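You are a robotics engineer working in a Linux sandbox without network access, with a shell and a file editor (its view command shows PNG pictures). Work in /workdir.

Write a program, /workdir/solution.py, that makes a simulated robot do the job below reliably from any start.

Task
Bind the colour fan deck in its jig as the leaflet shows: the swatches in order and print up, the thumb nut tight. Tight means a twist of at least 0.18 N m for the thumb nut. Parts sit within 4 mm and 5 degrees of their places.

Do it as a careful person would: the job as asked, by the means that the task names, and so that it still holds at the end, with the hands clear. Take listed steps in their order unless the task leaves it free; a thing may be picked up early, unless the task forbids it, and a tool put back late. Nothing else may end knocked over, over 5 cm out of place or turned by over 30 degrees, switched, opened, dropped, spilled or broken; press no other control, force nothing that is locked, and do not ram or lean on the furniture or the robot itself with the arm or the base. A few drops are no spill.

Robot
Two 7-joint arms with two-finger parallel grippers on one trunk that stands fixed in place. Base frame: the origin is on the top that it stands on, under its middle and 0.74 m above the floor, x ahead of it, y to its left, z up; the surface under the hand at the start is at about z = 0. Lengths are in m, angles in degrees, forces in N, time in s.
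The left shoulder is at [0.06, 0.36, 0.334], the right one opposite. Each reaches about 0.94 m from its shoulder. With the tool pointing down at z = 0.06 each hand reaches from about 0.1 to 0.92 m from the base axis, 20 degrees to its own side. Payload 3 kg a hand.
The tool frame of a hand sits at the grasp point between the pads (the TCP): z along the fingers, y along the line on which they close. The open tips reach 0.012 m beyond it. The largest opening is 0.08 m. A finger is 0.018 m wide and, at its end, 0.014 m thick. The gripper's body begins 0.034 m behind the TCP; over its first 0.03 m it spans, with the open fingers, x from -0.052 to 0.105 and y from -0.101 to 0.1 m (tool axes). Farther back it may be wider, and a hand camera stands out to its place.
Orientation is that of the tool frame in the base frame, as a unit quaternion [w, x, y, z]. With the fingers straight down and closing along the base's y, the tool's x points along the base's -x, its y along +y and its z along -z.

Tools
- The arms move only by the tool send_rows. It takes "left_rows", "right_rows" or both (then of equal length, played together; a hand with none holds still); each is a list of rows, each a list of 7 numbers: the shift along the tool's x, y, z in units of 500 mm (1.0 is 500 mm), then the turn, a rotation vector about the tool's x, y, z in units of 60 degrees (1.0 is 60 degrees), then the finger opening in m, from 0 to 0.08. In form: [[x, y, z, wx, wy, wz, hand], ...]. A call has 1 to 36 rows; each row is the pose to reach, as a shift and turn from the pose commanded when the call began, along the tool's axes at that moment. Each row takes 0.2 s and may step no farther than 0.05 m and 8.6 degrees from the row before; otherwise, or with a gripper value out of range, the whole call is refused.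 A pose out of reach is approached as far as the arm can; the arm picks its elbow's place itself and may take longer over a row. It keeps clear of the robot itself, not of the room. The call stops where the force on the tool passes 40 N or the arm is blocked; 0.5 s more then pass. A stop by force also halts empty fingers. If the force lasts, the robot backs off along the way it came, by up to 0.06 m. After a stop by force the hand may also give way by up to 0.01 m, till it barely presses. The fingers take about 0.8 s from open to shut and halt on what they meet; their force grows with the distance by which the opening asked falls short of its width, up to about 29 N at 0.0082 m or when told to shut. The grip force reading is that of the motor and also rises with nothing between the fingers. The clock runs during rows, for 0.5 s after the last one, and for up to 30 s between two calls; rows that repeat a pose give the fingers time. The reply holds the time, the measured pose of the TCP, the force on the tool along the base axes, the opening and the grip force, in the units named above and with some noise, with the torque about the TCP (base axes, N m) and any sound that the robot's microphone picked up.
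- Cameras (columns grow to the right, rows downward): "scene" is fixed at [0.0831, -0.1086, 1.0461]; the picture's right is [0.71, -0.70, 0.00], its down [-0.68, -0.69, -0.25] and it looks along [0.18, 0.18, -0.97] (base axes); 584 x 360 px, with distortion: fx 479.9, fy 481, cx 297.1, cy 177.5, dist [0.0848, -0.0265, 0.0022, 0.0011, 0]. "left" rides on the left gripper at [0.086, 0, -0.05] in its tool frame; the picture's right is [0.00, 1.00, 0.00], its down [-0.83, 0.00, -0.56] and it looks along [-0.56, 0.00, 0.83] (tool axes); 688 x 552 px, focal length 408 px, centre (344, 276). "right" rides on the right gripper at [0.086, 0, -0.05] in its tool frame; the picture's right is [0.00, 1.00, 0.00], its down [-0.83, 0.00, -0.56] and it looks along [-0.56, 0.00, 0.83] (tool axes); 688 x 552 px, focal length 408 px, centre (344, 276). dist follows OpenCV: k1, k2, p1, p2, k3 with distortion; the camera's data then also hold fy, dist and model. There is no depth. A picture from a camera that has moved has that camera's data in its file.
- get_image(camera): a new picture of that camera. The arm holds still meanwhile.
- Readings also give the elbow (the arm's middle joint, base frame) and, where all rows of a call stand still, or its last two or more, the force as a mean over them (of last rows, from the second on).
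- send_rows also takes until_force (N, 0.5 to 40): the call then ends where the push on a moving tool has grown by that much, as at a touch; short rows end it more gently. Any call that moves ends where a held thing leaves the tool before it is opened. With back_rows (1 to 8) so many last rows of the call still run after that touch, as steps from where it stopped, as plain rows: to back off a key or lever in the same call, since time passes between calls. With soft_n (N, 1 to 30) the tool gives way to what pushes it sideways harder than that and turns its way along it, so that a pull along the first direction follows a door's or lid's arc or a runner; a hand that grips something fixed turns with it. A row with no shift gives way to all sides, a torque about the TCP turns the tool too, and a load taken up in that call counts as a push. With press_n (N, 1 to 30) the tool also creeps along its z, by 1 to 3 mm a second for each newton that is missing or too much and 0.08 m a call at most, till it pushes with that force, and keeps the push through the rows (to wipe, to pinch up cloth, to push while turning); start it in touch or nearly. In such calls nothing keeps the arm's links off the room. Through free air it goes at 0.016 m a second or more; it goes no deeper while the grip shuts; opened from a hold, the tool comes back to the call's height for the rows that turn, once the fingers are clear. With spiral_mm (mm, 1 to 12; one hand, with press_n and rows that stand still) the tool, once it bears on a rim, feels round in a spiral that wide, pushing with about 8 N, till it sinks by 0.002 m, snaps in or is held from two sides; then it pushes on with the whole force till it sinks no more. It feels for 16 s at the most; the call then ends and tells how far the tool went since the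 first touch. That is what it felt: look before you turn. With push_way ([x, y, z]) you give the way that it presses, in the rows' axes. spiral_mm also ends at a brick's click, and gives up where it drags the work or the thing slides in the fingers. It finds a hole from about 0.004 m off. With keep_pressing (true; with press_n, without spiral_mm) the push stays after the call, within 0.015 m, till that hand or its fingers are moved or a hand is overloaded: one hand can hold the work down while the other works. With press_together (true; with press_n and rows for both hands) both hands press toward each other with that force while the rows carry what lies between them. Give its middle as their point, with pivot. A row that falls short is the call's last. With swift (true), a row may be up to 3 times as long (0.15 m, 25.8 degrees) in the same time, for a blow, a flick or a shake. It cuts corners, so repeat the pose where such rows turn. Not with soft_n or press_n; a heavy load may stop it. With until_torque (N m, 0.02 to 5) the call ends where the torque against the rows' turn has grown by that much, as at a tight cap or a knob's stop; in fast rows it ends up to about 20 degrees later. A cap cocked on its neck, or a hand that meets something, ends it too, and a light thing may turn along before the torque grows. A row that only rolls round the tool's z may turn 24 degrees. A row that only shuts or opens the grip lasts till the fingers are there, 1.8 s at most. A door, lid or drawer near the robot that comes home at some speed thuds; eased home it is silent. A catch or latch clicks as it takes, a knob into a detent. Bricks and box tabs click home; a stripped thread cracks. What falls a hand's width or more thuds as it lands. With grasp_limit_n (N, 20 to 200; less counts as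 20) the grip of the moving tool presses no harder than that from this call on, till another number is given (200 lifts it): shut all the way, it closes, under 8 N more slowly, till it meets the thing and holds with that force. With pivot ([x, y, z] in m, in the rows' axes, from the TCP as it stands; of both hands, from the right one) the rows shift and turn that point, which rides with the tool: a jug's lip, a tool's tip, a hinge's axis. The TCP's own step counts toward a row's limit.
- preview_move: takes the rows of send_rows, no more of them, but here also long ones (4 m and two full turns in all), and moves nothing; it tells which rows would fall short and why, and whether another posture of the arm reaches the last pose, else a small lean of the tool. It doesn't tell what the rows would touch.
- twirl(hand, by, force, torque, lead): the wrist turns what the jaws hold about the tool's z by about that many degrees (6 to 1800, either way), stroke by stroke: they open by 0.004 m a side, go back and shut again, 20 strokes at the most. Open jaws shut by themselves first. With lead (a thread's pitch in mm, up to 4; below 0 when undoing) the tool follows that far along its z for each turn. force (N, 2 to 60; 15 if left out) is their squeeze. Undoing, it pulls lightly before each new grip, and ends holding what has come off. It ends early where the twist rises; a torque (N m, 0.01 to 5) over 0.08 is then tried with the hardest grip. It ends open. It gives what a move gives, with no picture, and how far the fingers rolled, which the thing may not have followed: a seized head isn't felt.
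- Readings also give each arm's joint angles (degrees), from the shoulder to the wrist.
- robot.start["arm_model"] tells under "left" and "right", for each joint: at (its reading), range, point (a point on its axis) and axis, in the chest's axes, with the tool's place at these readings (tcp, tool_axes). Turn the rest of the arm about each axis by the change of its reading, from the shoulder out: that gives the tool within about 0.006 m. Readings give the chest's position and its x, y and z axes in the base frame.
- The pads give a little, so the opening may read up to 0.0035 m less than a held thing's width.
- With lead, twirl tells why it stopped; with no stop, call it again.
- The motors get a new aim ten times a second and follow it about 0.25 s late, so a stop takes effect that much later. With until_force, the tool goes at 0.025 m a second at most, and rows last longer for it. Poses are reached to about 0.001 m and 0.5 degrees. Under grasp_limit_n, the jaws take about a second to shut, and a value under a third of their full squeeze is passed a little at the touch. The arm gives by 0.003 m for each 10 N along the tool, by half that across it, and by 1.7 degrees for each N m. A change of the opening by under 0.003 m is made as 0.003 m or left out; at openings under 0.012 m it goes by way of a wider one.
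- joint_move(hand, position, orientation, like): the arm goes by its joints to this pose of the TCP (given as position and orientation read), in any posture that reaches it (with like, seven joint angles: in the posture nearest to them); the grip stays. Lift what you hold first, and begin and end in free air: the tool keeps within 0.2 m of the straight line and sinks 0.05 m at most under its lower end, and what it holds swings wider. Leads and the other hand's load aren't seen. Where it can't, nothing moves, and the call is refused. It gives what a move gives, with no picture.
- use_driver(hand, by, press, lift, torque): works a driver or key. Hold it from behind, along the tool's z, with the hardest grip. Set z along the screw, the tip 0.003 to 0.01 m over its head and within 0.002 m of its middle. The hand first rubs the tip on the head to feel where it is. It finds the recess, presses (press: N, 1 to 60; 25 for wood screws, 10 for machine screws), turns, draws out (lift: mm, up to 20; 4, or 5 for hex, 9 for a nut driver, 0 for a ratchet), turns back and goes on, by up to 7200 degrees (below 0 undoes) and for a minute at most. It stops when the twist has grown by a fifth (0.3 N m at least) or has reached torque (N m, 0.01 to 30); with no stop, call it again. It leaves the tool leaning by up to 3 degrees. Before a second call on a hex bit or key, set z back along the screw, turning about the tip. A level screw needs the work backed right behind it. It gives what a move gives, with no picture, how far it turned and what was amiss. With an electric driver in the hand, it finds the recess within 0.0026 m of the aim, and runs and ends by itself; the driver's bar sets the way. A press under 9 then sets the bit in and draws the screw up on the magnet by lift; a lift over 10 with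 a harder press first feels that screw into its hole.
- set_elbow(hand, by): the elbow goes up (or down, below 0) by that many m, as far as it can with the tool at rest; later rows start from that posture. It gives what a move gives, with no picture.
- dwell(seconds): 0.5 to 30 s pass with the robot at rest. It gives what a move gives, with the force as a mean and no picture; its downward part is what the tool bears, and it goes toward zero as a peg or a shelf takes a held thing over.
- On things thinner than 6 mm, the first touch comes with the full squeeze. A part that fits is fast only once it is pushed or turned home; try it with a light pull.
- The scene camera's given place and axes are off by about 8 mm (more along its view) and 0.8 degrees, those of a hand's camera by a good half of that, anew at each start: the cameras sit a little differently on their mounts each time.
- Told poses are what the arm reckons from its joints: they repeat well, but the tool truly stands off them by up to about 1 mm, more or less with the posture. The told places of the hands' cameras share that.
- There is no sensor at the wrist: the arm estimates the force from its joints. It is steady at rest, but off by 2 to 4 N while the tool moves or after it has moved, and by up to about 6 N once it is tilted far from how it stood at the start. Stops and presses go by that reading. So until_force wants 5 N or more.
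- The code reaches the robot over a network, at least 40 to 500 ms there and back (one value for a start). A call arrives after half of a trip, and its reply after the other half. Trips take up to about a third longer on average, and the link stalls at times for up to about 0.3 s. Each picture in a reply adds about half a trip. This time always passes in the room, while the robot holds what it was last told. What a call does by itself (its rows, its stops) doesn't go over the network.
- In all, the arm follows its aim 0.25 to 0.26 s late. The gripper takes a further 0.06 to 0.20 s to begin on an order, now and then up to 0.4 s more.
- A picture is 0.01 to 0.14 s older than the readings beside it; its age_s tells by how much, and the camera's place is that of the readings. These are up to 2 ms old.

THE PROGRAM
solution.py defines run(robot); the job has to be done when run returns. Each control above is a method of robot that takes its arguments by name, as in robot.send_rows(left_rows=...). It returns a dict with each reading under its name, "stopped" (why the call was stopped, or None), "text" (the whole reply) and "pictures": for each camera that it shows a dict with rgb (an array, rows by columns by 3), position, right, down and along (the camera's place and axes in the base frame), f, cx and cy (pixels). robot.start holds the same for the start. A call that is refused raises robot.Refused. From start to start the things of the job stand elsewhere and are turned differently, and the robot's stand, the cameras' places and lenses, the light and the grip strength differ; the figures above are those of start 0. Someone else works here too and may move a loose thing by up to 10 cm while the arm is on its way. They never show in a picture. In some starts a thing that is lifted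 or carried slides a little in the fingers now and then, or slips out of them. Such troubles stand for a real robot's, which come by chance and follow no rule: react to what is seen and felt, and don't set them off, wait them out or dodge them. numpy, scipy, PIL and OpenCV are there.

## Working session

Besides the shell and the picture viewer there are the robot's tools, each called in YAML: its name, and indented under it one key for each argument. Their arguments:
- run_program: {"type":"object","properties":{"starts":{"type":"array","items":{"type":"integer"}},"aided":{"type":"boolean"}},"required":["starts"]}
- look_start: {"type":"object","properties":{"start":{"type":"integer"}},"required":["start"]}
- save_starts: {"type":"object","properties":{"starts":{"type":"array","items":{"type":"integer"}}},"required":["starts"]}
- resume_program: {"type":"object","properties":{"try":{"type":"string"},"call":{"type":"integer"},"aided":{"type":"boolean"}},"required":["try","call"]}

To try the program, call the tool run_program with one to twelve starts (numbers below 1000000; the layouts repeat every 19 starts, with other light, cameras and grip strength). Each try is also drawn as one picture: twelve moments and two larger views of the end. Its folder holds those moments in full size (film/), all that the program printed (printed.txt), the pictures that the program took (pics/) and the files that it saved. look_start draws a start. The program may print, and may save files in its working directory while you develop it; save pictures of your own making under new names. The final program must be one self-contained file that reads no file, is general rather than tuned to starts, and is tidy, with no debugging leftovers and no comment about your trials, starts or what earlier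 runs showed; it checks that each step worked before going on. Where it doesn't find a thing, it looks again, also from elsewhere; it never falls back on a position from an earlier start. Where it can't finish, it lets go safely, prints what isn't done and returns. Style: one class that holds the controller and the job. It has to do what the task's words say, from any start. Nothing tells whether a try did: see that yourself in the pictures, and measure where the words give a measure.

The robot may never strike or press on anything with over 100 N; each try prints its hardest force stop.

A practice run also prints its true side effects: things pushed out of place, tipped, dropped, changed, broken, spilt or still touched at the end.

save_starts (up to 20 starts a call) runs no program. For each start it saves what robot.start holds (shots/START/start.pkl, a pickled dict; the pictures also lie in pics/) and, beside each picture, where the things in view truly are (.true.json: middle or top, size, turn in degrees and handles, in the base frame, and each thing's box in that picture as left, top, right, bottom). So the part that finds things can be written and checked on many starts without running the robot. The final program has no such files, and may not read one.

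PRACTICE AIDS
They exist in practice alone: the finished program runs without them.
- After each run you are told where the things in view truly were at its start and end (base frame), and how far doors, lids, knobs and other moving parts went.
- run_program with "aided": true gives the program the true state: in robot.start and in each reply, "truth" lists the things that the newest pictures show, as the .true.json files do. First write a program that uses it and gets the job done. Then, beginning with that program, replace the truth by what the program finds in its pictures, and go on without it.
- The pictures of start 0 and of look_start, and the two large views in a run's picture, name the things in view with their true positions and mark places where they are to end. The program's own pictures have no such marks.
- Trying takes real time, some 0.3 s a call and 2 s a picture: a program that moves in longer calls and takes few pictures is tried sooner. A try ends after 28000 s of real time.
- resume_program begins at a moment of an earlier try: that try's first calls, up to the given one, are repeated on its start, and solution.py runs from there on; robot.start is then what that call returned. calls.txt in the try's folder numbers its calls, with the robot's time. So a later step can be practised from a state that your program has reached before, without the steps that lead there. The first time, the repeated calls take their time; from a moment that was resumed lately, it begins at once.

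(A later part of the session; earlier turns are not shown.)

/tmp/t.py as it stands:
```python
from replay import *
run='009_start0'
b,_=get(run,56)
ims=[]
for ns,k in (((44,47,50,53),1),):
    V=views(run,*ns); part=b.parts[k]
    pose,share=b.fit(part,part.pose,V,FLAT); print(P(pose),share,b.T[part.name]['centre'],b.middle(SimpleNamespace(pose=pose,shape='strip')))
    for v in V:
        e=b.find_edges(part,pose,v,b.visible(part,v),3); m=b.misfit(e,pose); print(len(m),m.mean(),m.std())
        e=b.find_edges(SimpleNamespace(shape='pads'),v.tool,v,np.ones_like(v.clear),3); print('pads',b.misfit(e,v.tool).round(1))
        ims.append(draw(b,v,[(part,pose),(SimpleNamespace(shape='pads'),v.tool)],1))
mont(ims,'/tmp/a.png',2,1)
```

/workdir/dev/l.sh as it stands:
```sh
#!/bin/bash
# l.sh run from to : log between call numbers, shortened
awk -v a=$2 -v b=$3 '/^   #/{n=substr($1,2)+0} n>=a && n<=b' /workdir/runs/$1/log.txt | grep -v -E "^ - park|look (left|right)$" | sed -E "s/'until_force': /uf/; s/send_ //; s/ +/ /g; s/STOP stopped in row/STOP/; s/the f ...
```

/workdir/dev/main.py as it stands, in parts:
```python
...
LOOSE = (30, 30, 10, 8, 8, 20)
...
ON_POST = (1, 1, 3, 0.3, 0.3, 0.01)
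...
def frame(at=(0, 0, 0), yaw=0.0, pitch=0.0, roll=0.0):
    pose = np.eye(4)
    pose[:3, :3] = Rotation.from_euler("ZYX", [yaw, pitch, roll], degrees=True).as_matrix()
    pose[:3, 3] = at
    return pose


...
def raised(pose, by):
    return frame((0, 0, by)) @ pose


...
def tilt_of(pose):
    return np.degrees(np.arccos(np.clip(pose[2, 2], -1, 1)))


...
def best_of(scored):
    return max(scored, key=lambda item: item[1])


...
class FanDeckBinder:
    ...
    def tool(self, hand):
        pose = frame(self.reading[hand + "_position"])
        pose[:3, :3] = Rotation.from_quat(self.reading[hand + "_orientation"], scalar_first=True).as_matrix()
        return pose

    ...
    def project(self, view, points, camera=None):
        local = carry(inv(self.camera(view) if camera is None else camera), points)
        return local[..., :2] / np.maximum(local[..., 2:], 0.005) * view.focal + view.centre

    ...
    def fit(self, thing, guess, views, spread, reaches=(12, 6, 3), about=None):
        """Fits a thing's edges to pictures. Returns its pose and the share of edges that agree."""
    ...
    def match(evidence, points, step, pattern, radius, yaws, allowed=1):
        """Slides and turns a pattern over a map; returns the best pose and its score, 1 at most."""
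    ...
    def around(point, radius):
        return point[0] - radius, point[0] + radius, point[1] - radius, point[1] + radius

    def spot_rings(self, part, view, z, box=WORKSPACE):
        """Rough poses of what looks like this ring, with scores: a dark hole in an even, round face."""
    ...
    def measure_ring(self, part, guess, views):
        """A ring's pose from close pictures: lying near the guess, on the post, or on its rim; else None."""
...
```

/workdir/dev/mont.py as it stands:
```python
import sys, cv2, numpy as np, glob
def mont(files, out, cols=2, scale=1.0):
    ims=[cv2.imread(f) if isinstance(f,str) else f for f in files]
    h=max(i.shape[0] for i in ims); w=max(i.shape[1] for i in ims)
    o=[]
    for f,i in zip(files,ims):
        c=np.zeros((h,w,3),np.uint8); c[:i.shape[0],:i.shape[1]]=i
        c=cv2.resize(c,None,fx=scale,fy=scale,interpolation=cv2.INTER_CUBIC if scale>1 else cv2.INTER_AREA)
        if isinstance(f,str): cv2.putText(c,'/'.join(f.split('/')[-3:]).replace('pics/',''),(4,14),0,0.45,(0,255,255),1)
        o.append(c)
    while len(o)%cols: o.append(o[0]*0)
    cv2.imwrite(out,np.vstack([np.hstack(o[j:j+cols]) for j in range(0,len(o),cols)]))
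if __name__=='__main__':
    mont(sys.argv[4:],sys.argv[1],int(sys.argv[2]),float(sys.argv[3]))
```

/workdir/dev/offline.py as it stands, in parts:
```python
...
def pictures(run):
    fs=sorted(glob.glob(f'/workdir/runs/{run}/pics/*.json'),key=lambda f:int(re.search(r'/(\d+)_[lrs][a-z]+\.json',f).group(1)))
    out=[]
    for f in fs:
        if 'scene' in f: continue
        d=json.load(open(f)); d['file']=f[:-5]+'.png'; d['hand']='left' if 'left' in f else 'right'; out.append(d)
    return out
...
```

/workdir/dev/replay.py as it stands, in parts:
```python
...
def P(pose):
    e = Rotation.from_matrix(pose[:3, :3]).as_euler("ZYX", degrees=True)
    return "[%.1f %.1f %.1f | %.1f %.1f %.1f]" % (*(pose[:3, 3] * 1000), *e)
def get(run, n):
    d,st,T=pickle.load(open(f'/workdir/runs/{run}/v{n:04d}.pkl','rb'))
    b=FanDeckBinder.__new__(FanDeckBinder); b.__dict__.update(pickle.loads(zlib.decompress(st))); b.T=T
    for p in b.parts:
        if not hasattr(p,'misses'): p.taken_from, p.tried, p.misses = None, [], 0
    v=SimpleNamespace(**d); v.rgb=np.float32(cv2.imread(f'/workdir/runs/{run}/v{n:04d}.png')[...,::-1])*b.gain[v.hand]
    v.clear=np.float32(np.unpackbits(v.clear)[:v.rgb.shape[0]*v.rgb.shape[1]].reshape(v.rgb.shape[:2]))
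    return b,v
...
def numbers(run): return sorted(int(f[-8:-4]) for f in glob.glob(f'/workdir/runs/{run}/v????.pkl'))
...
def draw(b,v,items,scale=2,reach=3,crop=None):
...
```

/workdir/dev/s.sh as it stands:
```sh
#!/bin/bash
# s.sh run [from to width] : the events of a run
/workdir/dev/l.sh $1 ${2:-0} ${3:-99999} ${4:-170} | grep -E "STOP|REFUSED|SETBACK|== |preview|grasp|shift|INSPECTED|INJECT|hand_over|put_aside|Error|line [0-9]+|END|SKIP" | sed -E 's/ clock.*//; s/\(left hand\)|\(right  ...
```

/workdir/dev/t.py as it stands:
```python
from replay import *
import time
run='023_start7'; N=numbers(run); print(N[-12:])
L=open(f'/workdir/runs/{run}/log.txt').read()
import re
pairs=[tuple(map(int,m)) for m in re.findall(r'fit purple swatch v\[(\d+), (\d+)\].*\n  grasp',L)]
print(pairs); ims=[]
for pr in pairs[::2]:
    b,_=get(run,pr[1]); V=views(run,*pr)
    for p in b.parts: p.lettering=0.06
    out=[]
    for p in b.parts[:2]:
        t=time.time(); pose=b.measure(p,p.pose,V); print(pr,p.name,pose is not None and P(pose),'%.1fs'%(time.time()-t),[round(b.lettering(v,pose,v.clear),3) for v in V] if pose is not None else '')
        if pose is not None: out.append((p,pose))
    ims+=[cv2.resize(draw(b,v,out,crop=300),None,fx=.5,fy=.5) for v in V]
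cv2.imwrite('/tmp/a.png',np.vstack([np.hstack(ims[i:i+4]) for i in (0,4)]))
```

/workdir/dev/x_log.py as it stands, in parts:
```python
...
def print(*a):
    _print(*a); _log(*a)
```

```bash
cd /workdir/dev; ./l.sh 050_start2029 172 197 150 | grep -v "^ fit" ; for s in 2026 2028 2020; do echo == $s; ./s.sh 050_start$s 0 9999 130 | grep -v -E "grasp|== install|INSPECTED"; done
```

```text
 #173 276s r at [204.3 293.3 24.8] F [0.0, -1.4, 1.9] op 0.0391 g 26 
 - lift right call 173
 #174 278s r at [204.3 293.2 43.1] F [0.0, 0.0, -4.0] op 0.0391 g 26 
 #175 280s r at [204.8 292.5 118.8] F [-1.3, -0.4, 1.6] op 0.0394 g 26 
 - bring_over right call 175
 #176 282s r at [263.6 205. 119.7] F [-0.6, 0.0, 0.5] op 0.0394 g 26 
 #177 286s joint r at [287.6 92. 125.5] F [-0.3, 1.4, 1.4] op 0.0394 g 26 
 #178 288s joint r at [321.8 21.5 118.7] F [-1.5, -0.7, 1.6] op 0.0394 g 26 
 #180 289s r at [321.7 21.4 118.6] F [-0.6, -0.4, 1.7] op 0.0394 g 26 
 - lower right call 180
 in hand [23.2 -0.1 -22.8 | 179.1 -55.4 -176.6]
SETBACK in lower the teal sits askew in the fingers
 - put_aside right call 181
 - bring_over right call 181
 #182 293s r at [321.7 21.1 166.1] F [0.0, 0.0, 0.2] op 0.0394 g 26 
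 #183 298s joint r at [273.1 -36.8 166.7] F [-0.8, -0.8, 1.2] op 0.0394 g 26 
 #184 300s joint r at [174.2 -66.4 118.4] F [-0.8, -0.3, 0.7] op 0.0394 g 26 
 #186 302s r at [174.1 -66.6 118.2] F [-1.0, -0.2, 0.5] op 0.0394 g 26 
 in hand [21.9 -0.3 -20.3 | 178.7 -55.0 -175.7]
 #188 308s r {uf12} at [173. -65.4 28.8] F [0.2, -1.2, 4.0] op 0.0391 g 26 
 #189 310s r {uf6} at [172.5 -65.7 24.7] F [-0.2, -1.2, 2.2] op 0.0391 g 26 STOP 7 (right hand): FORCE
 #190 311s r at [172.5 -65.6 24.6] F [-0.1, -1.0, 2.1] op 0.0522 g 0 
 #191 313s r at [172.8 -65.8 113.6] F [0.3, -0.6, 0.5] op 0.0522 g 0 
 - search teal call 191
 #192 317s joint r at [ 501.7 -114.4 473.2] F [-0.5, -0.3, 0.6] op 0.0522 g 0 
 #193 320s joint r at [ 362.4 -469.5 834.6] F [0.7, 0.4, 0.2] op 0.0522 g 0 
 #194 321s joint l at [407.5 4.6 581.1] F [0.3, 1.7, -2.6] op 0.0522 g 0 
 #195 324s joint l at [ 227. -116.9 291.1] F [-0.6, -1.3, -1.2] op 0.0522 g 0 
 #196 325s l at [ 226.9 -116.8 290.9] F [-0.5, -1.2, -1.0] op 0.0800 g 0 
 - inspect teal call 197
== 2026
 #158 240s l {uf6} at [338.9 -80.6 87.2] F [-0.2, 0.1, 2.9] STOP 9 : FORCE
 shift [-5. 19. 0.] of [403.7 -336.5 14.3 | 0.0 -1.1 -0.4]
 #414 604s r {uf5} at [ 404.1 -336.6 31. ] F [1.1, 0.8, 0.6] STOP 4 : FORCE
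END calls 472
== 2028
 #46 preview left hand would fall short: row 1 (row 1: the arm would meet the other arm; short by 0.006 m and 10.0 degrees; anothe
 #168 joint_move REFUSED it found no way there; nothing moved {'position': [0.246, 0.266, 0.117], 'like': [79.233, 33.954, -6.337,
 #169 joint_move REFUSED it found no way there; nothing moved {'position': [0.246, 0.266, 0.117], 'like': [79.233, 33.954, -6.337,
 #170 joint_move REFUSED it found no way there; nothing moved {'position': [0.246, 0.266, 0.117], 'like': [79.233, 33.954, -6.337,
 #424 710s r {uf6} at [287.4 -29.8 92.3] F [-0.5, 1.3, 0.6] STOP 3 : FORCE
END calls 443
== 2020
 #154 252s joint l at [314.3 -74.7 119. ] F [1.3, 0.4, 0.3] STOP stopped : the held thing left the tool;
SETBACK in bring_over the blue is not between the fingers
 #458 721s l {uf10} at [288.9 19.2 94.7] F [-0.1, 0.1, 0.9] STOP 8 : FORCE
 #466 730s l {uf6} at [287. 20.9 90. ] F [-1.3, -0.6, -0.3] STOP 2 : FORCE
END calls 485
```

```bash
cd /workdir/dev; python3 - <<'E'
import difflib
def load(r):
    L=[l.split() for l in open(f'/workdir/runs/{r}/calls.txt')]
    t=[0]+[float(l[1]) for l in L]
    return [l[3][0] for l in L],[round(b-a,1) for a,b in zip(t,t[1:])]
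a,ta=load('048_start2029'); b,tb=load('050_start2029')
for op,i1,i2,j1,j2 in difflib.SequenceMatcher(None,a,b,autojunk=False).get_opcodes():
    if op!='equal': print(op,i1+1,list(zip(a[i1:i2],ta[i1:i2])),j1+1,list(zip(b[j1:j2],tb[j1:j2])))
    else:
        for i,j in zip(range(i1,i2),range(j1,j2)):
            if abs(ta[i]-tb[j])>0.55 and a[i]!='j': print('  dur',i+1,j+1,a[i],ta[i],tb[j])
E
```

```text
  dur 15 15 s 1.8 1.1
  dur 28 28 s 1.9 1.1
  dur 55 55 s 1.3 2.1
  dur 135 135 s 2.4 1.7
  dur 166 166 s 2.3 1.5
  dur 196 196 s 2.2 1.5
  dur 208 208 s 2.3 1.3
  dur 222 222 s 1.5 2.3
  dur 365 365 s 2.4 1.7
  dur 407 407 s 1.1 1.8
  dur 509 509 t 64.4 61.1
  dur 515 515 t 12.5 13.4
delete 516 [('s', 1.7)] 516 []
  dur 517 516 t 35.9 44.8
```

```bash
cd /workdir; cat > solution.py <<'E'
def run(robot):
    print("\n".join(l for l in robot.start["text"].split("\n") if not l.startswith(("chest", "left_elbow", "right_elbow"))))
E
dev/l.sh 050_start2029 503 525 330 | grep -v "^ fit"; sed -n 503,525p runs/048_start2029/calls.txt | tr '\n' ';'
```

```text
 in hand [-0.4 0.3 1.3 | 105.2 0.3 -179.7]
 #504 810s r at [287. 20.1 96.6] F [0.0, 0.7, 1.4] op 0.0244 g 26 
 #505 813s r {uf10} at [286.7 20.1 89.2] F [0.0, 0.0, 0.7] op 0.0246 g 26 
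 #506 814s r {uf9} at [286.8 20.1 89.2] F [0.1, 0.1, 0.6] op 0.0244 g 26 
 in hand [-0.5 0.3 1.4 | 105.2 0.5 179.8]
 - tighten right call 507
 #508 815s r {uf6} at [286.7 20.3 88.7] F [-0.2, 0.1, 2.0] op 0.0244 g 26 STOP 3 (right hand): FORCE
 #509 876s twirl r {'by': 1080, 'force': 20, 'torque': 0.3, 'lead': 1.25} at [288. 20.6 84.6] F [0.2, 0.2, 2.0] op 0.0386 g 0 
 TEXT fingers rolled: 950.0 / strokes: 6 [0.05, -0.07, 0.17]
 #511 878s r at [286.8 21.2 84.7] F [-0.1, -0.1, 1.9] op 0.0386 g 0 
 #512 942s twirl r {'by': 1080, 'force': 20, 'torque': 0.3, 'lead': 1.25} at [287.7 20.2 80.6] F [-1.2, 1.0, 0.7] op 0.0386 g 0 
 TEXT fingers rolled: 940.0 / strokes: 6 [-0.18, -0.05, -0.06]
 #514 944s r at [287.7 21.3 82.1] F [-1.6, 0.6, 1.9] op 0.0386 g 0 
 #515 957s twirl r {'by': 30, 'force': 60, 'torque': 0.25, 'lead': 1.25} at [287.3 21.6 81.6] F [-0.1, 1.2, 2.2] op 0.0380 g 0 
 TEXT fingers rolled: 30.0 / strokes: 1 [-0.23, -0.03, 0.0]
 #516 1002s twirl r {'by': 382, 'force': 20, 'torque': 0.3, 'lead': 1.25} at [288. 20.5 80.2] F [-0.3, 0.6, 1.5] op 0.0415 g 0 STOP the twist at the wrist rose to the torque asked for 
 TEXT fingers rolled: 276.0 / strokes: 5 / stopped: the twist at the wrist rose to the torque asked for [-0.2, -0.02, 0.1]
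 #518 1003s r at [287.5 18.1 80.4] F [0.1, 1.1, 0.9] op 0.0415 g 0 
 #519 1016s twirl r {'by': 30, 'force': 60, 'torque': 0.25, 'lead': 1.25} at [287.7 20.3 80.6] F [0.0, 1.0, 1.7] op 0.0386 g 0 STOP the twist at the wrist rose to the torque asked for 
 TEXT fingers rolled: 2.0 / strokes: 2 / stopped: the twist at the wrist rose to the torque asked for [-0.18, 0.05, -0.07]
 #520 1029s twirl r {'by': 60, 'force': 60, 'torque': 0.38, 'lead': 1.25} at [287.3 20.6 80.7] F [0.1, 1.1, 1.2] op 0.0386 g 0 STOP the twist at the wrist rose to the torque asked for 
 TEXT fingers rolled: 2.0 / strokes: 2 / stopped: the twist at the wrist rose to the torque asked for [-0.18, 0.08, 0.02]
 - confirm right thumb nut call 520
 #521 1031s r at [286.7 20.3 134.8] F [-1.3, 1.6, 1.5] op 0.0386 g 0 
 #523 1034s joint r at [ 574.2 -174.1 499.4] F [-0.3, 1.3, 2.6] op 0.0386 g 0 
 #524 1037s joint r at [ 362.3 -469.7 834. ] F [0.0, 2.3, 0.8] op 0.0386 g 0 
END calls 524 clock 1037.0 real 1021 cpu 67
503 803.2 s get_image;504 804.7 s send_rows;505 807.0 s send_rows;506 808.1 s send_rows;507 808.3 s get_image;508 809.7 s send_rows;509 874.1 s twirl;510 874.3 s get_image;511 875.8 s send_rows;512 939.2 s twirl;513 939.4 s get_image;514 940.9 s send_rows;515 953.4 s twirl;516 955.1 s send_rows;517 991.0 s twirl;518 991.1 s get_image;519 992.6 s send_rows;520 1005.5 s twirl;521 1018.7 s twirl;522 1020.4 s send_rows;523 1020.6 s get_image;524 1023.7 s joint_move;525 1026.6 s joint_move;
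```

resume_program:
  try: "048_start2029"
  call: 515

```text
start 2029: the program ran to its end; ended at 954 s after 0 calls; force stops 1, the hardest at 40 N; side effects: fan nut is still touched; picture: runs/051_start2029/film.png
truly, at the start (base frame, m): back cover middle [0.365, 0.124, 0.045], turned -134.0 degrees; purple swatch middle [0.351, 0.218, 0.016], turned -90.0 degrees; blue swatch middle [0.146, -0.138, 0.016], turned -100.0 degrees; teal swatch middle [0.191, 0.293, 0.016], turned 90.0 degrees; green swatch middle [0.303, -0.164, 0.016], turned -100.0 degrees; yellow swatch middle [0.19, 0.143, 0.016], turned -90.0 degrees; orange swatch middle [0.351, 0.293, 0.016], turned -90.0 degrees; red swatch middle [0.133, -0.212, 0.016], turned 80.0 degrees; pink swatch middle [0.191, 0.218, 0.016], turned -90.0 degrees; front cover middle [0.316, -0.091, 0.016], turned -100.0 degrees; spacer collar middle [0.468, 0.324, 0.005], turned 43.0 degrees; thumb nut middle [0.422, -0.254, 0.007], turned -56.0 degrees; leaflet middle [0.634, 0.119, 0.133], turned -86.0 degrees; ribbed drying board middle [0.271, 0.218, 0.007], turned -90.0 degrees
truly, at the end (base frame, m): back cover middle [0.336, 0.021, 0.049], turned -90.0 degrees; purple swatch middle [0.335, 0.021, 0.024], turned -90.0 degrees; blue swatch middle [0.335, 0.02, 0.028], turned -90.0 degrees; teal swatch middle [0.335, 0.021, 0.032], turned -90.0 degrees; green swatch middle [0.335, 0.021, 0.036], turned -90.0 degrees; yellow swatch middle [0.335, 0.021, 0.04], turned -90.0 degrees; orange swatch middle [0.335, 0.021, 0.044], turned -90.0 degrees; red swatch middle [0.335, 0.021, 0.048], turned -90.0 degrees; pink swatch middle [0.335, 0.021, 0.052], turned -91.0 degrees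; front cover middle [0.335, 0.02, 0.056], turned -90.0 degrees; spacer collar middle [0.288, 0.021, 0.062], turned 81.0 degrees; thumb nut middle [0.288, 0.021, 0.074], turned -98.0 degrees; ribbed drying board middle [0.224, -0.152, 0.007], turned -100.0 degrees; ribbed drying board middle [0.271, 0.218, 0.007], turned -90.0 degrees; leaflet middle [0.634, 0.119, 0.133], turned -86.0 degrees; orange tester pot middle [0.404, -0.341, 0.026], turned -120.0 degrees
clock: 953.4
left_position: [0.3622, 0.4691, 0.8346]
left_orientation: [0.213, -0.17, 0.961, 0.038]
left_force: [-1.1, 1.5, 0.0]
left_mean force: [-1.57, 0.78, -0.31]
left_wrist_torque: [-0.21, 0.09, 0.12]
left_opening: 0.0313
left_grip_force: 0.0
left_joint angles: [-20.0, -25.1, 0.1, 70.2, 0.0, 109.9, 0.1]
right_position: [0.2879, 0.0226, 0.0816]
right_orientation: [0.0, 0.455, 0.89, 0.0]
right_force: [0.6, 0.9, 1.6]
right_mean force: [-1.24, -0.31, 4.69]
right_wrist_torque: [-0.17, 0.04, 0.05]
right_opening: 0.0316
right_grip_force: 0.1
right_joint angles: [98.7, 16.7, -35.0, 146.4, 26.2, 21.8, 94.6]
stops so far: 1, the hardest at 40 N
stopped: the force on the tool passed its limit at 40 N (the readings are from after the stop); the commanded pose is now the measured one
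fingers rolled: 30.0
strokes: 1
```

```bash
cd /workdir; cp dev/main_v8.py solution.py
```

```text
(no output)
```

```bash
cd /workdir/dev; python3 - <<'E'
import glob,re,numpy as np
for f in sorted(glob.glob('/workdir/runs/04[1-6]_*/log.txt')+glob.glob('/workdir/runs/050_*/log.txt')):
    L=open(f).read().split('\n')
    k=[i for i,l in enumerate(L) if l.startswith(' - tighten')]
    if not k: continue
    out=[];pts=[]
    for l in L[k[-1]:]:
        if l.startswith(' - confirm'): break
        m=re.match(r'\s+#(\d+) \S+ (\w+) (\w) (.*?) at \[(.*?)\]',l)
        if m: pts.append((m.group(2)[0],np.array(m.group(5).split(),float)))
    ref=np.mean([p for t,p in pts if t=='t'],0)
    print(f.split('/')[-2][:3],f.split('start')[1][:4].strip('/l'),' '.join('%s(%.1f,%.1f,%.0f)'%(t,*(p-ref)[:2],p[2]) for t,p in pts[:11]))
E
```

```text
041 58 s(-0.5,-0.3,88) t(-0.7,-0.4,84) s(0.3,0.2,84) t(-1.0,0.7,82) s(0.5,-0.6,80) t(0.3,-0.5,80) t(1.3,0.1,80)
041 60 s(0.7,-2.4,91) s(0.7,-2.4,91) s(-0.5,-1.4,89) t(-1.0,-0.7,87) s(-1.2,-0.1,84) t(-0.7,-0.3,82) s(-1.9,-1.1,81) t(-0.8,-1.5,81) t(-0.2,-1.0,81) s(0.3,0.5,81) t(0.9,1.2,81)
041 61 s(-0.3,0.3,90) s(-0.3,0.3,90) s(-0.4,-1.3,88) t(0.0,-0.9,84) s(-1.6,-0.2,85) t(-0.2,-0.8,81) s(-0.4,0.2,82) t(0.1,0.0,82) t(0.2,-0.2,80) s(0.1,-0.1,81) t(-0.2,0.9,81)
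041 62 s(-0.0,-1.7,88) t(-0.3,-1.2,85) s(0.2,-0.3,84) t(-1.1,-1.3,81) s(-2.0,-1.1,81) t(-0.9,-0.9,80) t(-0.7,-0.7,80) s(-0.2,1.2,80) t(1.3,2.0,80) t(1.8,2.2,80)
041 63 s(0.4,-0.4,88) s(0.6,-0.4,88) s(-0.8,0.6,88) t(-0.4,-0.6,85) s(0.4,-0.3,85) t(-0.6,-0.2,83) s(-0.8,-1.4,81) t(-0.4,-1.5,81) t(0.4,0.1,81) s(-0.2,1.0,80) t(0.1,0.6,80)
041 65 s(0.9,-0.1,87) t(1.0,-0.4,84) s(-0.3,0.8,85) t(0.8,0.2,82) s(-0.3,1.0,81) t(-0.3,0.6,81) t(0.2,-0.0,80) s(-0.3,-1.3,80) t(-0.8,-0.3,81) t(-1.0,-0.0,80)
041 66 s(-1.5,-2.1,90) s(-1.5,-2.1,90) s(-1.6,-1.1,87) t(-1.7,-0.4,83) s(0.6,-1.6,85) t(-0.2,0.5,82) s(-1.2,-1.5,81) t(-1.2,-1.8,81) t(-1.0,-1.8,81) s(1.8,-0.1,81) t(1.6,1.0,80)
041 71 s(-1.4,0.0,92) s(-1.3,0.0,92) s(-0.6,0.6,88) t(0.3,-0.9,85) s(0.2,0.4,85) t(0.4,-1.0,82) s(-1.1,0.9,81) t(-0.9,0.9,81) t(0.3,-0.2,80) s(-0.2,-0.5,80) t(-0.2,0.5,80)
041 72 s(1.5,0.2,89) t(-0.0,-0.5,84) s(-0.7,1.5,85) t(0.7,-0.6,81) s(-0.0,0.8,82) t(-0.3,1.1,82) t(0.5,0.6,80) s(0.1,-0.8,81) t(0.1,-0.6,81) t(-0.8,0.2,81)
041 73 s(0.5,-1.3,89) t(1.1,1.2,89) s(0.7,-0.3,85) t(-1.3,1.0,83) s(-2.1,-2.5,82) t(-0.9,-2.1,81) t(0.2,-0.1,81) s(-0.2,-0.8,81) t(0.3,-0.0,80) t(0.6,0.1,80)
043 1017 s(1.9,1.6,90) s(1.9,1.6,90) s(0.4,0.6,88) t(-0.2,0.6,83) s(-0.3,-0.7,84) t(-0.5,-0.1,80) s(-1.3,0.4,81) t(-0.6,0.8,81) t(0.2,0.2,81) s(0.5,-1.1,80) t(0.8,-1.0,80)
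044 1009 s(-0.1,0.7,88) t(0.6,0.9,85) s(-0.8,1.6,85) t(-0.2,-0.1,81) s(-1.6,1.2,82) t(0.1,-0.1,81) t(0.1,0.2,80) s(0.3,-0.4,81) t(-0.0,-0.6,80) t(-0.4,-0.3,80)
044 1017 s(-0.1,-2.0,88) t(0.5,-0.0,86) s(-0.4,0.4,85) s(0.7,-0.1,85) t(0.6,0.7,84) s(0.8,1.3,80) t(0.6,1.0,81) t(-0.2,0.5,80) s(0.0,-1.0,80) t(-0.8,-1.0,80) t(-0.9,-1.0,80)
044 1028 s(0.1,1.6,87) t(-1.2,0.2,83) s(-2.0,-0.5,84) t(0.3,-1.0,80) s(-0.7,-0.6,82) t(-0.7,-0.4,82) t(-0.4,0.1,81) s(0.6,-0.3,81) t(1.4,0.6,81) t(0.8,0.6,81)
044 1036 s(-0.6,-0.4,89) s(-0.7,-0.9,87) s(0.0,0.3,87) t(-0.1,-0.2,84) s(-0.8,-1.1,84) t(0.2,-0.1,82) s(-1.1,1.5,80) t(-1.5,1.4,80) t(-1.1,0.3,80) s(1.1,-1.5,80) t(1.1,-0.8,81)
044 1043 s(0.6,-1.9,88) t(0.2,0.2,87) s(0.1,0.1,84) t(-0.3,-0.5,82) s(-0.5,-0.2,82) t(-0.3,-0.5,82) t(-0.1,0.6,82) s(-0.2,-2.5,81) t(-0.0,-0.5,81) t(0.7,0.8,82)
044 1046 s(2.4,-2.1,90) t(0.2,1.6,87) s(-1.3,-1.9,85) t(-0.6,-0.0,81) s(-0.3,-2.7,82) t(-0.3,-3.0,82) t(-0.8,-0.4,81) s(1.8,1.2,81) t(1.1,0.8,80) t(0.2,1.1,80)
044 1049 s(-0.1,-1.7,89) t(-1.2,-0.0,84) s(1.5,-0.6,85) t(-0.5,-0.1,82) s(-0.6,-0.7,80) t(0.1,-0.6,80) t(-0.3,-0.3,81) s(0.5,-0.8,80) t(0.5,0.2,80) t(1.6,1.0,80)
044 1055 s(0.1,-0.6,89) s(0.1,-0.6,89) s(0.7,1.3,88) t(-0.6,-0.3,83) s(-0.6,-1.0,84) t(-0.1,-0.8,80) s(-1.1,0.5,80) t(-0.6,0.6,80) t(-0.6,0.6,80) s(0.0,-1.0,81) t(0.5,-0.6,81)
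044 1066 s(1.2,0.1,88) t(1.2,-0.1,84) s(-0.9,0.7,85) t(0.4,-0.9,82) s(-1.2,-0.2,81) t(-0.8,0.3,81) t(-0.6,0.5,80) s(-0.4,-1.2,81) t(-0.1,-0.2,81) t(-0.1,0.6,81)
044 1100 s(1.4,-1.7,88) t(0.6,-0.2,88) s(0.8,0.9,85) t(0.2,-1.0,86) s(-0.2,0.3,82) t(0.7,0.2,82) t(-0.6,0.1,84) s(-0.6,0.3,81) t(-0.6,0.3,81) t(-0.2,0.5,81)
050 2020 s(-0.4,0.1,90) s(-0.3,0.0,90) s(-0.9,0.5,88) t(-0.8,-0.2,83) s(1.5,-0.8,86) t(-0.9,-0.2,82) s(-1.1,-1.2,82) t(-0.8,-0.8,82) t(-1.0,-0.7,82) s(1.0,0.8,80) t(1.4,1.0,80)
050 2026 s(0.4,-1.1,87) t(-0.9,-0.7,84) s(1.2,1.0,85) t(-0.7,-0.4,82) s(-1.4,-0.8,81) t(-0.9,-1.5,80) t(-0.7,-1.1,80) s(0.2,1.1,80) t(1.1,1.6,80) t(1.9,2.0,80)
050 2028 s(0.1,0.3,92) s(0.1,0.3,92) s(0.6,-0.1,89) t(0.3,-0.5,84) s(-0.5,0.5,85) t(0.2,-0.4,83) s(-1.0,0.3,82) t(-0.9,0.5,82) t(-0.2,-0.5,80) s(0.1,-0.6,81) t(0.1,0.2,81)
050 2029 s(-1.0,-0.3,89) t(0.3,-0.0,85) s(-0.9,0.6,85) t(0.0,-0.4,81) s(0.0,0.7,82) t(-0.4,1.0,82) t(0.3,-0.1,80) s(-0.2,-2.5,80) t(0.0,-0.3,81) t(-0.4,-0.0,81)
```

```bash
cd /workdir/dev; cat replay.py | head -50; python3 - <<'E'
from offline import *
ps=pictures('048_start2026')
print(' '.join('%s%s:%.0f,%.0f,%.0f'%(d['file'].split('/')[-1].split('_')[0],d['hand'][0],*(np.array(d['position'])*1000)) for d in ps[-52:]))
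E
```

```text
import sys, zlib, pickle, glob; sys.path.insert(0,'/workdir/dev')
import numpy as np, cv2
import main; from main import *
from mont import mont
FanDeckBinder.barred={h:[] for h in HANDS}; FanDeckBinder.cramped=dict.fromkeys(HANDS,0)
np.set_printoptions(suppress=True, linewidth=200, precision=3)
def P(pose):
    e = Rotation.from_matrix(pose[:3, :3]).as_euler("ZYX", degrees=True)
    return "[%.1f %.1f %.1f | %.1f %.1f %.1f]" % (*(pose[:3, 3] * 1000), *e)
def get(run, n):
    d,st,T=pickle.load(open(f'/workdir/runs/{run}/v{n:04d}.pkl','rb'))
    b=FanDeckBinder.__new__(FanDeckBinder); b.__dict__.update(pickle.loads(zlib.decompress(st))); b.T=T
    for p in b.parts:
        if not hasattr(p,'misses'): p.taken_from, p.tried, p.misses = None, [], 0
    v=SimpleNamespace(**d); v.rgb=np.float32(cv2.imread(f'/workdir/runs/{run}/v{n:04d}.png')[...,::-1])*b.gain[v.hand]
    v.clear=np.float32(np.unpackbits(v.clear)[:v.rgb.shape[0]*v.rgb.shape[1]].reshape(v.rgb.shape[:2]))
    return b,v
def views(run, *ns): return [get(run,n)[1] for n in ns]
def numbers(run): return sorted(int(f[-8:-4]) for f in glob.glob(f'/workdir/runs/{run}/v????.pkl'))
def state(run,n):
    b=FanDeckBinder.__new__(FanDeckBinder); b.__dict__.update(pickle.loads(zlib.decompress(open(f'/workdir/runs/{run}/state{n:04d}.bin','rb').read()))); return b
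def draw(b,v,items,scale=2,reach=3,crop=None):
    im=cv2.resize(np.uint8(np.clip(v.rgb,0,255))[...,::-1],None,fx=scale,fy=scale,interpolation=cv2.INTER_CUBIC).copy(); allp=[]
    for thing,pose in items:
        pts=b.outline(thing.shape,(inv(pose)@b.camera(v))[:3,3])[0]
        px=(b.project(v,carry(pose,pts))+.5)*scale-.5; allp.append(px)
        for p in px: cv2.circle(im,tuple(np.int32(p*8)),8,(0,255,0),-1,cv2.LINE_AA,3)
        e=b.find_edges(thing,pose,v,b.visible(thing,pose,v),reach)
        if e is not None:
            for p in (e.pixels+.5)*scale-.5: cv2.circle(im,tuple(np.int32(p*8)),8,(0,0,255),-1,cv2.LINE_AA,3)
    if crop:
        c=np.concatenate(allp).mean(0).astype(int); im=cv2.copyMakeBorder(im,crop,crop,crop,crop,0)[c[1]:c[1]+2*crop,c[0]:c[0]+2*crop]
    return im
494l:204,-62,141 496l:204,-61,148 499l:198,-62,140 501l:198,-61,142 504l:196,-62,132 506l:197,-62,134 509l:193,-62,126 511l:192,-62,129 517l:306,-280,136 527r:441,-280,380 530r:359,-245,240 533r:358,-318,239 540l:218,-16,242 543l:220,-140,242 546l:218,-18,242 549l:219,-141,242 553l:309,3,166 556l:243,-44,378 559l:267,-30,255 562l:218,-142,242 566l:200,-80,166 569l:200,-80,148 572l:201,-80,128 580l:200,-78,165 583l:198,-78,141 587l:198,-79,123 589l:198,-79,129 592l:196,-80,122 594l:196,-79,130 597l:197,-79,120 599l:197,-78,127 602l:196,-79,119 604l:196,-78,126 609l:192,-79,119 611l:192,-78,126 615l:198,-79,112 618l:198,-78,175 624r:360,-246,241 627r:359,-319,241 633l:218,-16,242 636l:219,-139,242 641l:482,-302,164 643l:483,-301,95 646l:484,-302,69 653l:205,-55,165 655l:206,-56,152 659l:206,-57,141 662l:206,-57,138 666l:370,-102,134 670l:248,-155,132 674l:347,-17,131 680l:356,-22,183
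```

```bash
cd /workdir/dev; cat > x_c26.py <<'E'
from offline import *
like='050_start2026'
b,_=get(like,numbers(like)[-1])
ps={int(d['file'].split('/')[-1].split('_')[0]):d for d in pictures('048_start2026')}
class R:
    def get_image(s,camera): return {'pictures':{camera:load(s.next)}}
b.robot=R()
def look(n,op=0.08):
    d=ps[n]; b.robot.next=d; b.reading[d['hand']+'_opening']=op; return b.look(d['hand'])
collar,nut=b.parts[10:]
nut.done=False; nut.pose=frame((0.404,-0.28,0.018))
E
cat x_c26.py - > /tmp/t.py <<'E'
print('seat',P(b.seat(collar,'left')))
ims=[]
for ns in ((540,543),(546,549),(559,562),(633,636)):
    vs=[look(n) for n in ns]
    seat=b.seat(collar,'left')
    found=[i for v in vs for i in b.spot_rings(collar,v,seat[2,3],b.around(seat[:3,3],0.13))]
    print(ns,'spots',[(P(p),round(s,2)) for p,s in found])
    m=b.measure_ring(collar,seat,vs); print('  measure',m is not None and P(m))
    print('  ',[ (round(p[2,3]*1000,1),round(s,2)) for p,s in (b.fit(collar,raised(seat,mm/1000),vs,ON_POST,(8,4,3)) for mm in range(0,11,2))])
    p0=b.fit(collar,seat,vs,ON_POST,(8,4,3))[0]
    if ns[0] in (540,559):
        ims+=[draw(b,v,[(collar,p)],4,3,140) for v in vs for p in (p0,m if m is not None else seat)]
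mont(ims,'/tmp/a.png',4)
E
python3 - < /tmp/t.py | sed 's/np.float64//g'
```

```text
seat [287.4 -78.4 67.0 | -0.0 -0.0 -0.0]
(540, 543) spots []
  measure [286.4 -80.4 74.6 | -0.0 0.0 -0.0]
   [((66.0), (0.59)), ((69.3), (0.43)), ((74.3), (0.65)), ((74.3), (0.61)), ((74.5), (0.67)), ((74.6), (0.72))]
(546, 549) spots []
  measure [286.3 -80.3 74.4 | -0.0 0.0 -0.0]
   [((65.0), (0.53)), ((66.6), (0.58)), ((74.4), (0.71)), ((74.4), (0.61)), ((74.4), (0.66)), ((74.6), (0.7))]
(559, 562) spots []
  measure [286.2 -80.2 74.8 | -0.0 0.0 -0.0]
   [((61.9), (0.44)), ((69.4), (0.63)), ((74.5), (0.68)), ((74.5), (0.61)), ((74.8), (0.7)), ((74.9), (0.68))]
(633, 636) spots []
  measure [288.4 -78.7 67.1 | -0.0 -0.0 0.0]
   [((66.7), (0.56)), ((66.8), (0.56)), ((67.1), (0.61)), ((67.4), (0.52)), ((70.9), (0.43)), ((71.1), (0.45))]
```

View /tmp/a.png

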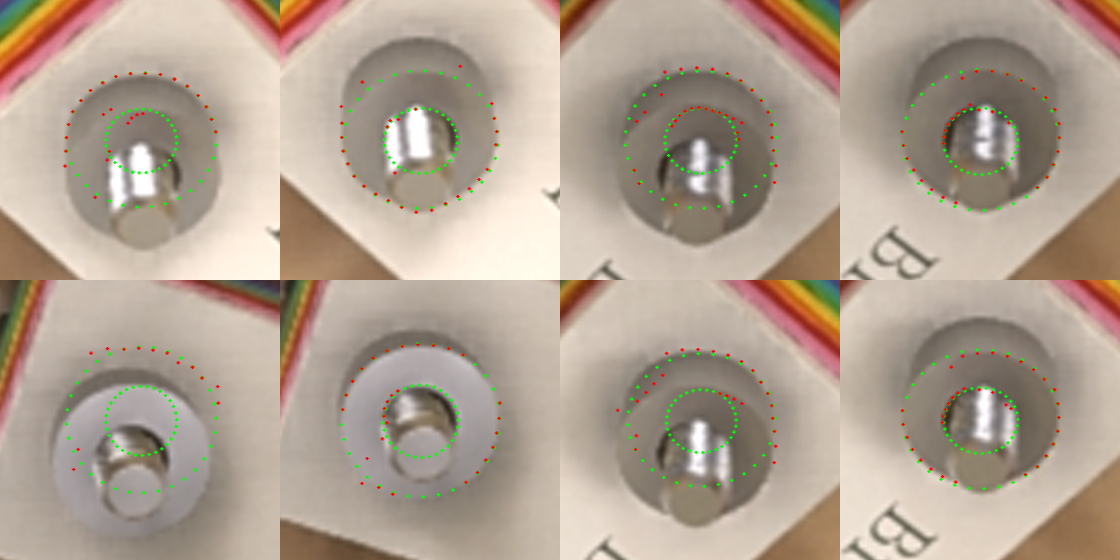

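```bash
cd /workdir/dev; cat x_c26.py - > /tmp/t.py <<'E'
ims=[]
front=b.parts[9]
for ns in ((540,543),(633,636)):
    vs=[look(n) for n in ns]
    p,s=b.fit(front,b.seat(front,'left'),vs,LOOSE,(30,16,8,4,3)); print(P(p),s)
    for v in vs:
        c=np.int32(b.project(v,np.array([[0.315,-0.08,0.04]]))[0])
        ims.append(cv2.resize(np.uint8(np.clip(v.rgb,0,255))[max(c[1]-140,0):c[1]+140,c[0]-150:c[0]+150,::-1],None,fx=1.6,fy=1.6))
mont(ims,'/tmp/a.png',2)
E
python3 - < /tmp/t.py
```

```text
[285.6 -80.4 65.2 | 0.2 4.0 -0.2] 0.9759615384615384
[288.0 -79.7 57.6 | -0.2 -0.3 -0.4] 0.9759615384615384
```

View /tmp/a.png

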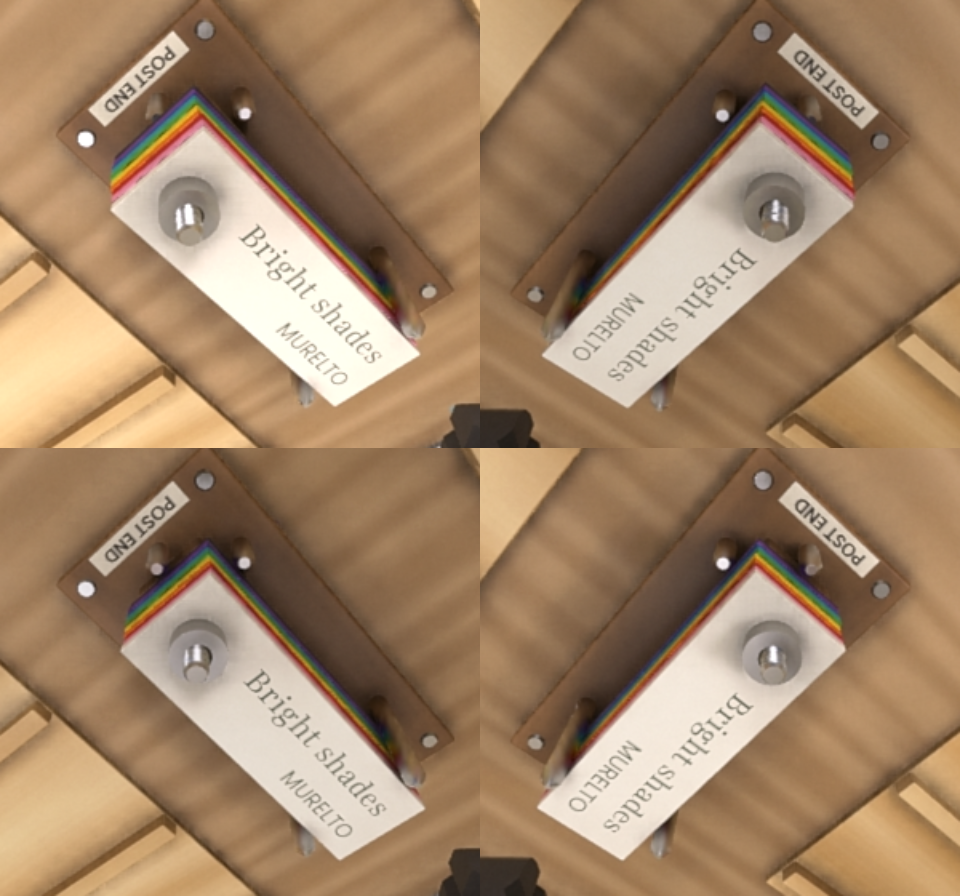

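```bash
cd /workdir/dev; cat x_c26.py - > /tmp/t.py <<'E'
ks=sorted(ps); print([(k,ps[k]['hand'][0],(np.array(ps[k]['position'])*1000).round().tolist()) for k in ks if 455<k<495])
ims=[]
ns=[k for k in ks if 478<k<512]
b.held['left']=nut
for n in ns:
    v=look(n,0.0245)
    res=[]
    for pitch in (-20,-10,0,10,20):
      for dx in (-0.003,0,0.003):
        g=v.tool@frame((dx,0,0.001),pitch=pitch)@frame(roll=180)
        res.append(b.fit(nut,g,[v],(2,1,0.5,1,2,0.01),(12,8,5,3),v.tool))
    p,s=best_of(res)
    print(n,'tool',P(v.tool),'nut',P(p),'tilt %.1f share %.2f'%(tilt_of(p),s))
    im=np.uint8(np.clip(v.rgb,0,255))[190:400,230:460,::-1].copy(); cv2.putText(im,str(n),(3,14),0,.5,(0,255,255)); ims.append(im)
mont(ims,'/tmp/a.png',4,1.2)
E
python3 - < /tmp/t.py
```

```text
[(459, 'r', [364.0, -300.0, 240.0]), (462, 'r', [363.0, -372.0, 240.0]), (469, 'l', [218.0, -17.0, 242.0]), (472, 'l', [219.0, -141.0, 241.0]), (476, 'l', [472.0, -360.0, 163.0]), (478, 'l', [472.0, -360.0, 93.0]), (481, 'l', [473.0, -360.0, 68.0]), (489, 'l', [204.0, -62.0, 162.0]), (491, 'l', [203.0, -62.0, 148.0]), (494, 'l', [204.0, -62.0, 141.0])]
481 tool [399.8 -314.9 18.7 | -30.2 -0.0 -178.8] nut [397.7 -316.1 17.5 | -30.1 3.1 1.0] tilt 3.3 share 0.71
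489 tool [287.5 -78.8 111.7 | 169.3 -0.5 -179.9] nut [287.4 -77.8 111.0 | 169.2 1.5 -0.5] tilt 1.6 share 0.90
491 tool [287.6 -79.3 98.0 | 169.3 -0.1 -179.1] nut [288.1 -78.5 97.1 | 169.3 0.9 0.2] tilt 1.0 share 0.86
494 tool [287.9 -79.9 91.6 | 169.3 -0.3 -178.4] nut [288.1 -79.0 90.8 | 169.3 0.7 1.0] tilt 1.2 share 0.90
496 tool [287.7 -79.7 97.6 | 169.3 -0.4 -178.4] nut [288.2 -78.8 96.9 | 169.2 -3.2 1.3] tilt 3.5 share 1.00
499 tool [285.3 -80.1 96.1 | 169.3 3.6 -179.3] nut [287.1 -79.4 94.7 | 169.3 -2.2 0.9] tilt 2.4 share 1.00
501 tool [285.1 -79.6 97.7 | 169.3 3.5 -179.2] nut [287.0 -78.9 96.4 | 169.2 -3.2 1.0] tilt 3.3 share 1.00
504 tool [287.0 -80.4 95.6 | 169.2 8.2 179.9] nut [290.0 -79.8 94.1 | 169.2 -2.5 0.5] tilt 2.6 share 1.00
506 tool [287.7 -80.3 97.7 | 169.2 8.1 -180.0] nut [290.8 -79.7 96.2 | 169.1 -3.1 0.8] tilt 3.2 share 1.00
509 tool [285.8 -80.7 95.9 | 169.0 12.3 179.5] nut [288.5 -80.0 94.9 | 168.9 -3.1 0.6] tilt 3.1 share 0.96
511 tool [285.4 -80.4 98.8 | 169.3 12.3 179.4] nut [287.8 -79.6 98.0 | 169.3 -2.9 0.4] tilt 2.9 share 1.00
```

View /tmp/a.png

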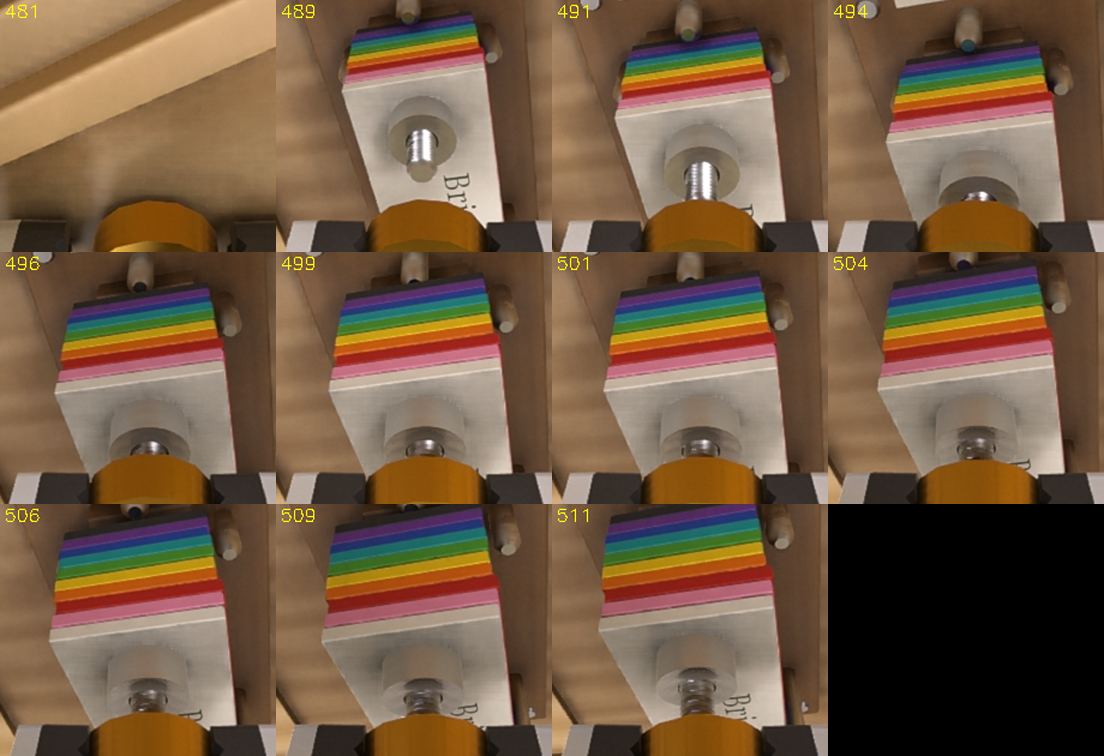

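```bash
cd /workdir/dev; python3 - <<'E'
import glob,re,numpy as np
for f in sorted(glob.glob('/workdir/runs/03[5-9]_*/log.txt')+glob.glob('/workdir/runs/04[0-6]_*/log.txt')+glob.glob('/workdir/runs/050_*/log.txt')):
    L=open(f).read().split('\n')
    k=[i for i,l in enumerate(L) if l.startswith('== install thumb')]
    if not k: continue
    out=[];on=False
    for l in L[k[0]:]:
        if l.startswith(' - '): on=l.startswith(' - lower')
        if not on: continue
        m=re.match(r'\s+#(\d+) \S+ send_ (\w) (.*?) at \[(.*?)\]',l)
        if m and m.group(3): out.append('%s%s'%(m.group(4).split()[2],'!' if 'STOP' in l else ''))
        m=re.match(r'\s+fit thumb nut v\S+ \[(\S+) (\S+) (\S+) .*truth \[(.*)\]',l)
        if m and out: out.append('(%s %s)'%(m.group(3),m.group(4).split()[2]))
    if '!' in ''.join(out) or len(out)>3: print(f.split('/')[-2],' '.join(out)[:200])
from offline import *
ps=pictures('048_start2028')
print(' '.join('%s%s:%.0f,%.0f,%.0f'%(d['file'].split('/')[-1].split('_')[0],d['hand'][0],*(np.array(d['position'])*1000)) for d in ps[-34:]))
E
```

```text
038_start41 96.4! (93.5 1.) (98.1 1.6) 91.5 91.5 (89.0 1.5)
038_start54 96.! (92.9 1.4) (98.2 0.7) 91.4 91.4 (88.2 0.7)
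038_start55 92.3! (88.1 0.6)
039_start74 91.4! (91.7 1.2) (98.2 0.7) 87.8 87.8 (88.1 0.6)
041_start60 95.8! (93.0 1.5) (97.5 1.) 91. 91. (88.7 1.2)
041_start63 93.3! (92.1 -0.3) (97.7 0.2) 93.5! (92.1 -0.4) (97.6 0.1) 88.8 88.8 (87.4 -0.1)
041_start71 96.1! (93.3 1.8) (98.7 1.2) 91.5 91.5 (88.9 1.4)
043_start1017 94.1! (92.4 0.9) (98.0 0.5) 89.6 89.6 (87.8 0.3)
044_start1100 92.2! (92.5 1.) (98.1 0.6) 87.7 87.8 (88.2 0.7)
050_start2020 94.7! (92.5 1.) (97.6 1.1) 90. 90. (87.7 0.2)
424r:398,-38,111 428r:399,-44,93 436r:231,-64,194 438r:231,-63,176 442r:231,-63,151 445r:230,-64,209 448r:408,26,227 451r:437,-71,240 455r:539,-16,190 457r:532,-17,116 461r:541,-15,94 469r:222,-47,191 471r:223,-48,177 475r:224,-47,168 477r:224,-48,174 482r:304,183,171 490r:351,133,378 493r:322,233,227 496r:322,110,227 502l:219,32,242 505l:220,-91,242 510l:476,171,163 512l:478,173,96 515l:477,172,67 522l:204,-29,162 524l:203,-29,147 527l:204,-30,142 529l:204,-30,146 533l:199,-30,133 537l:199,-30,133 541l:374,-30,135 545l:256,-109,131 549l:316,51,131 555l:330,49,184
```

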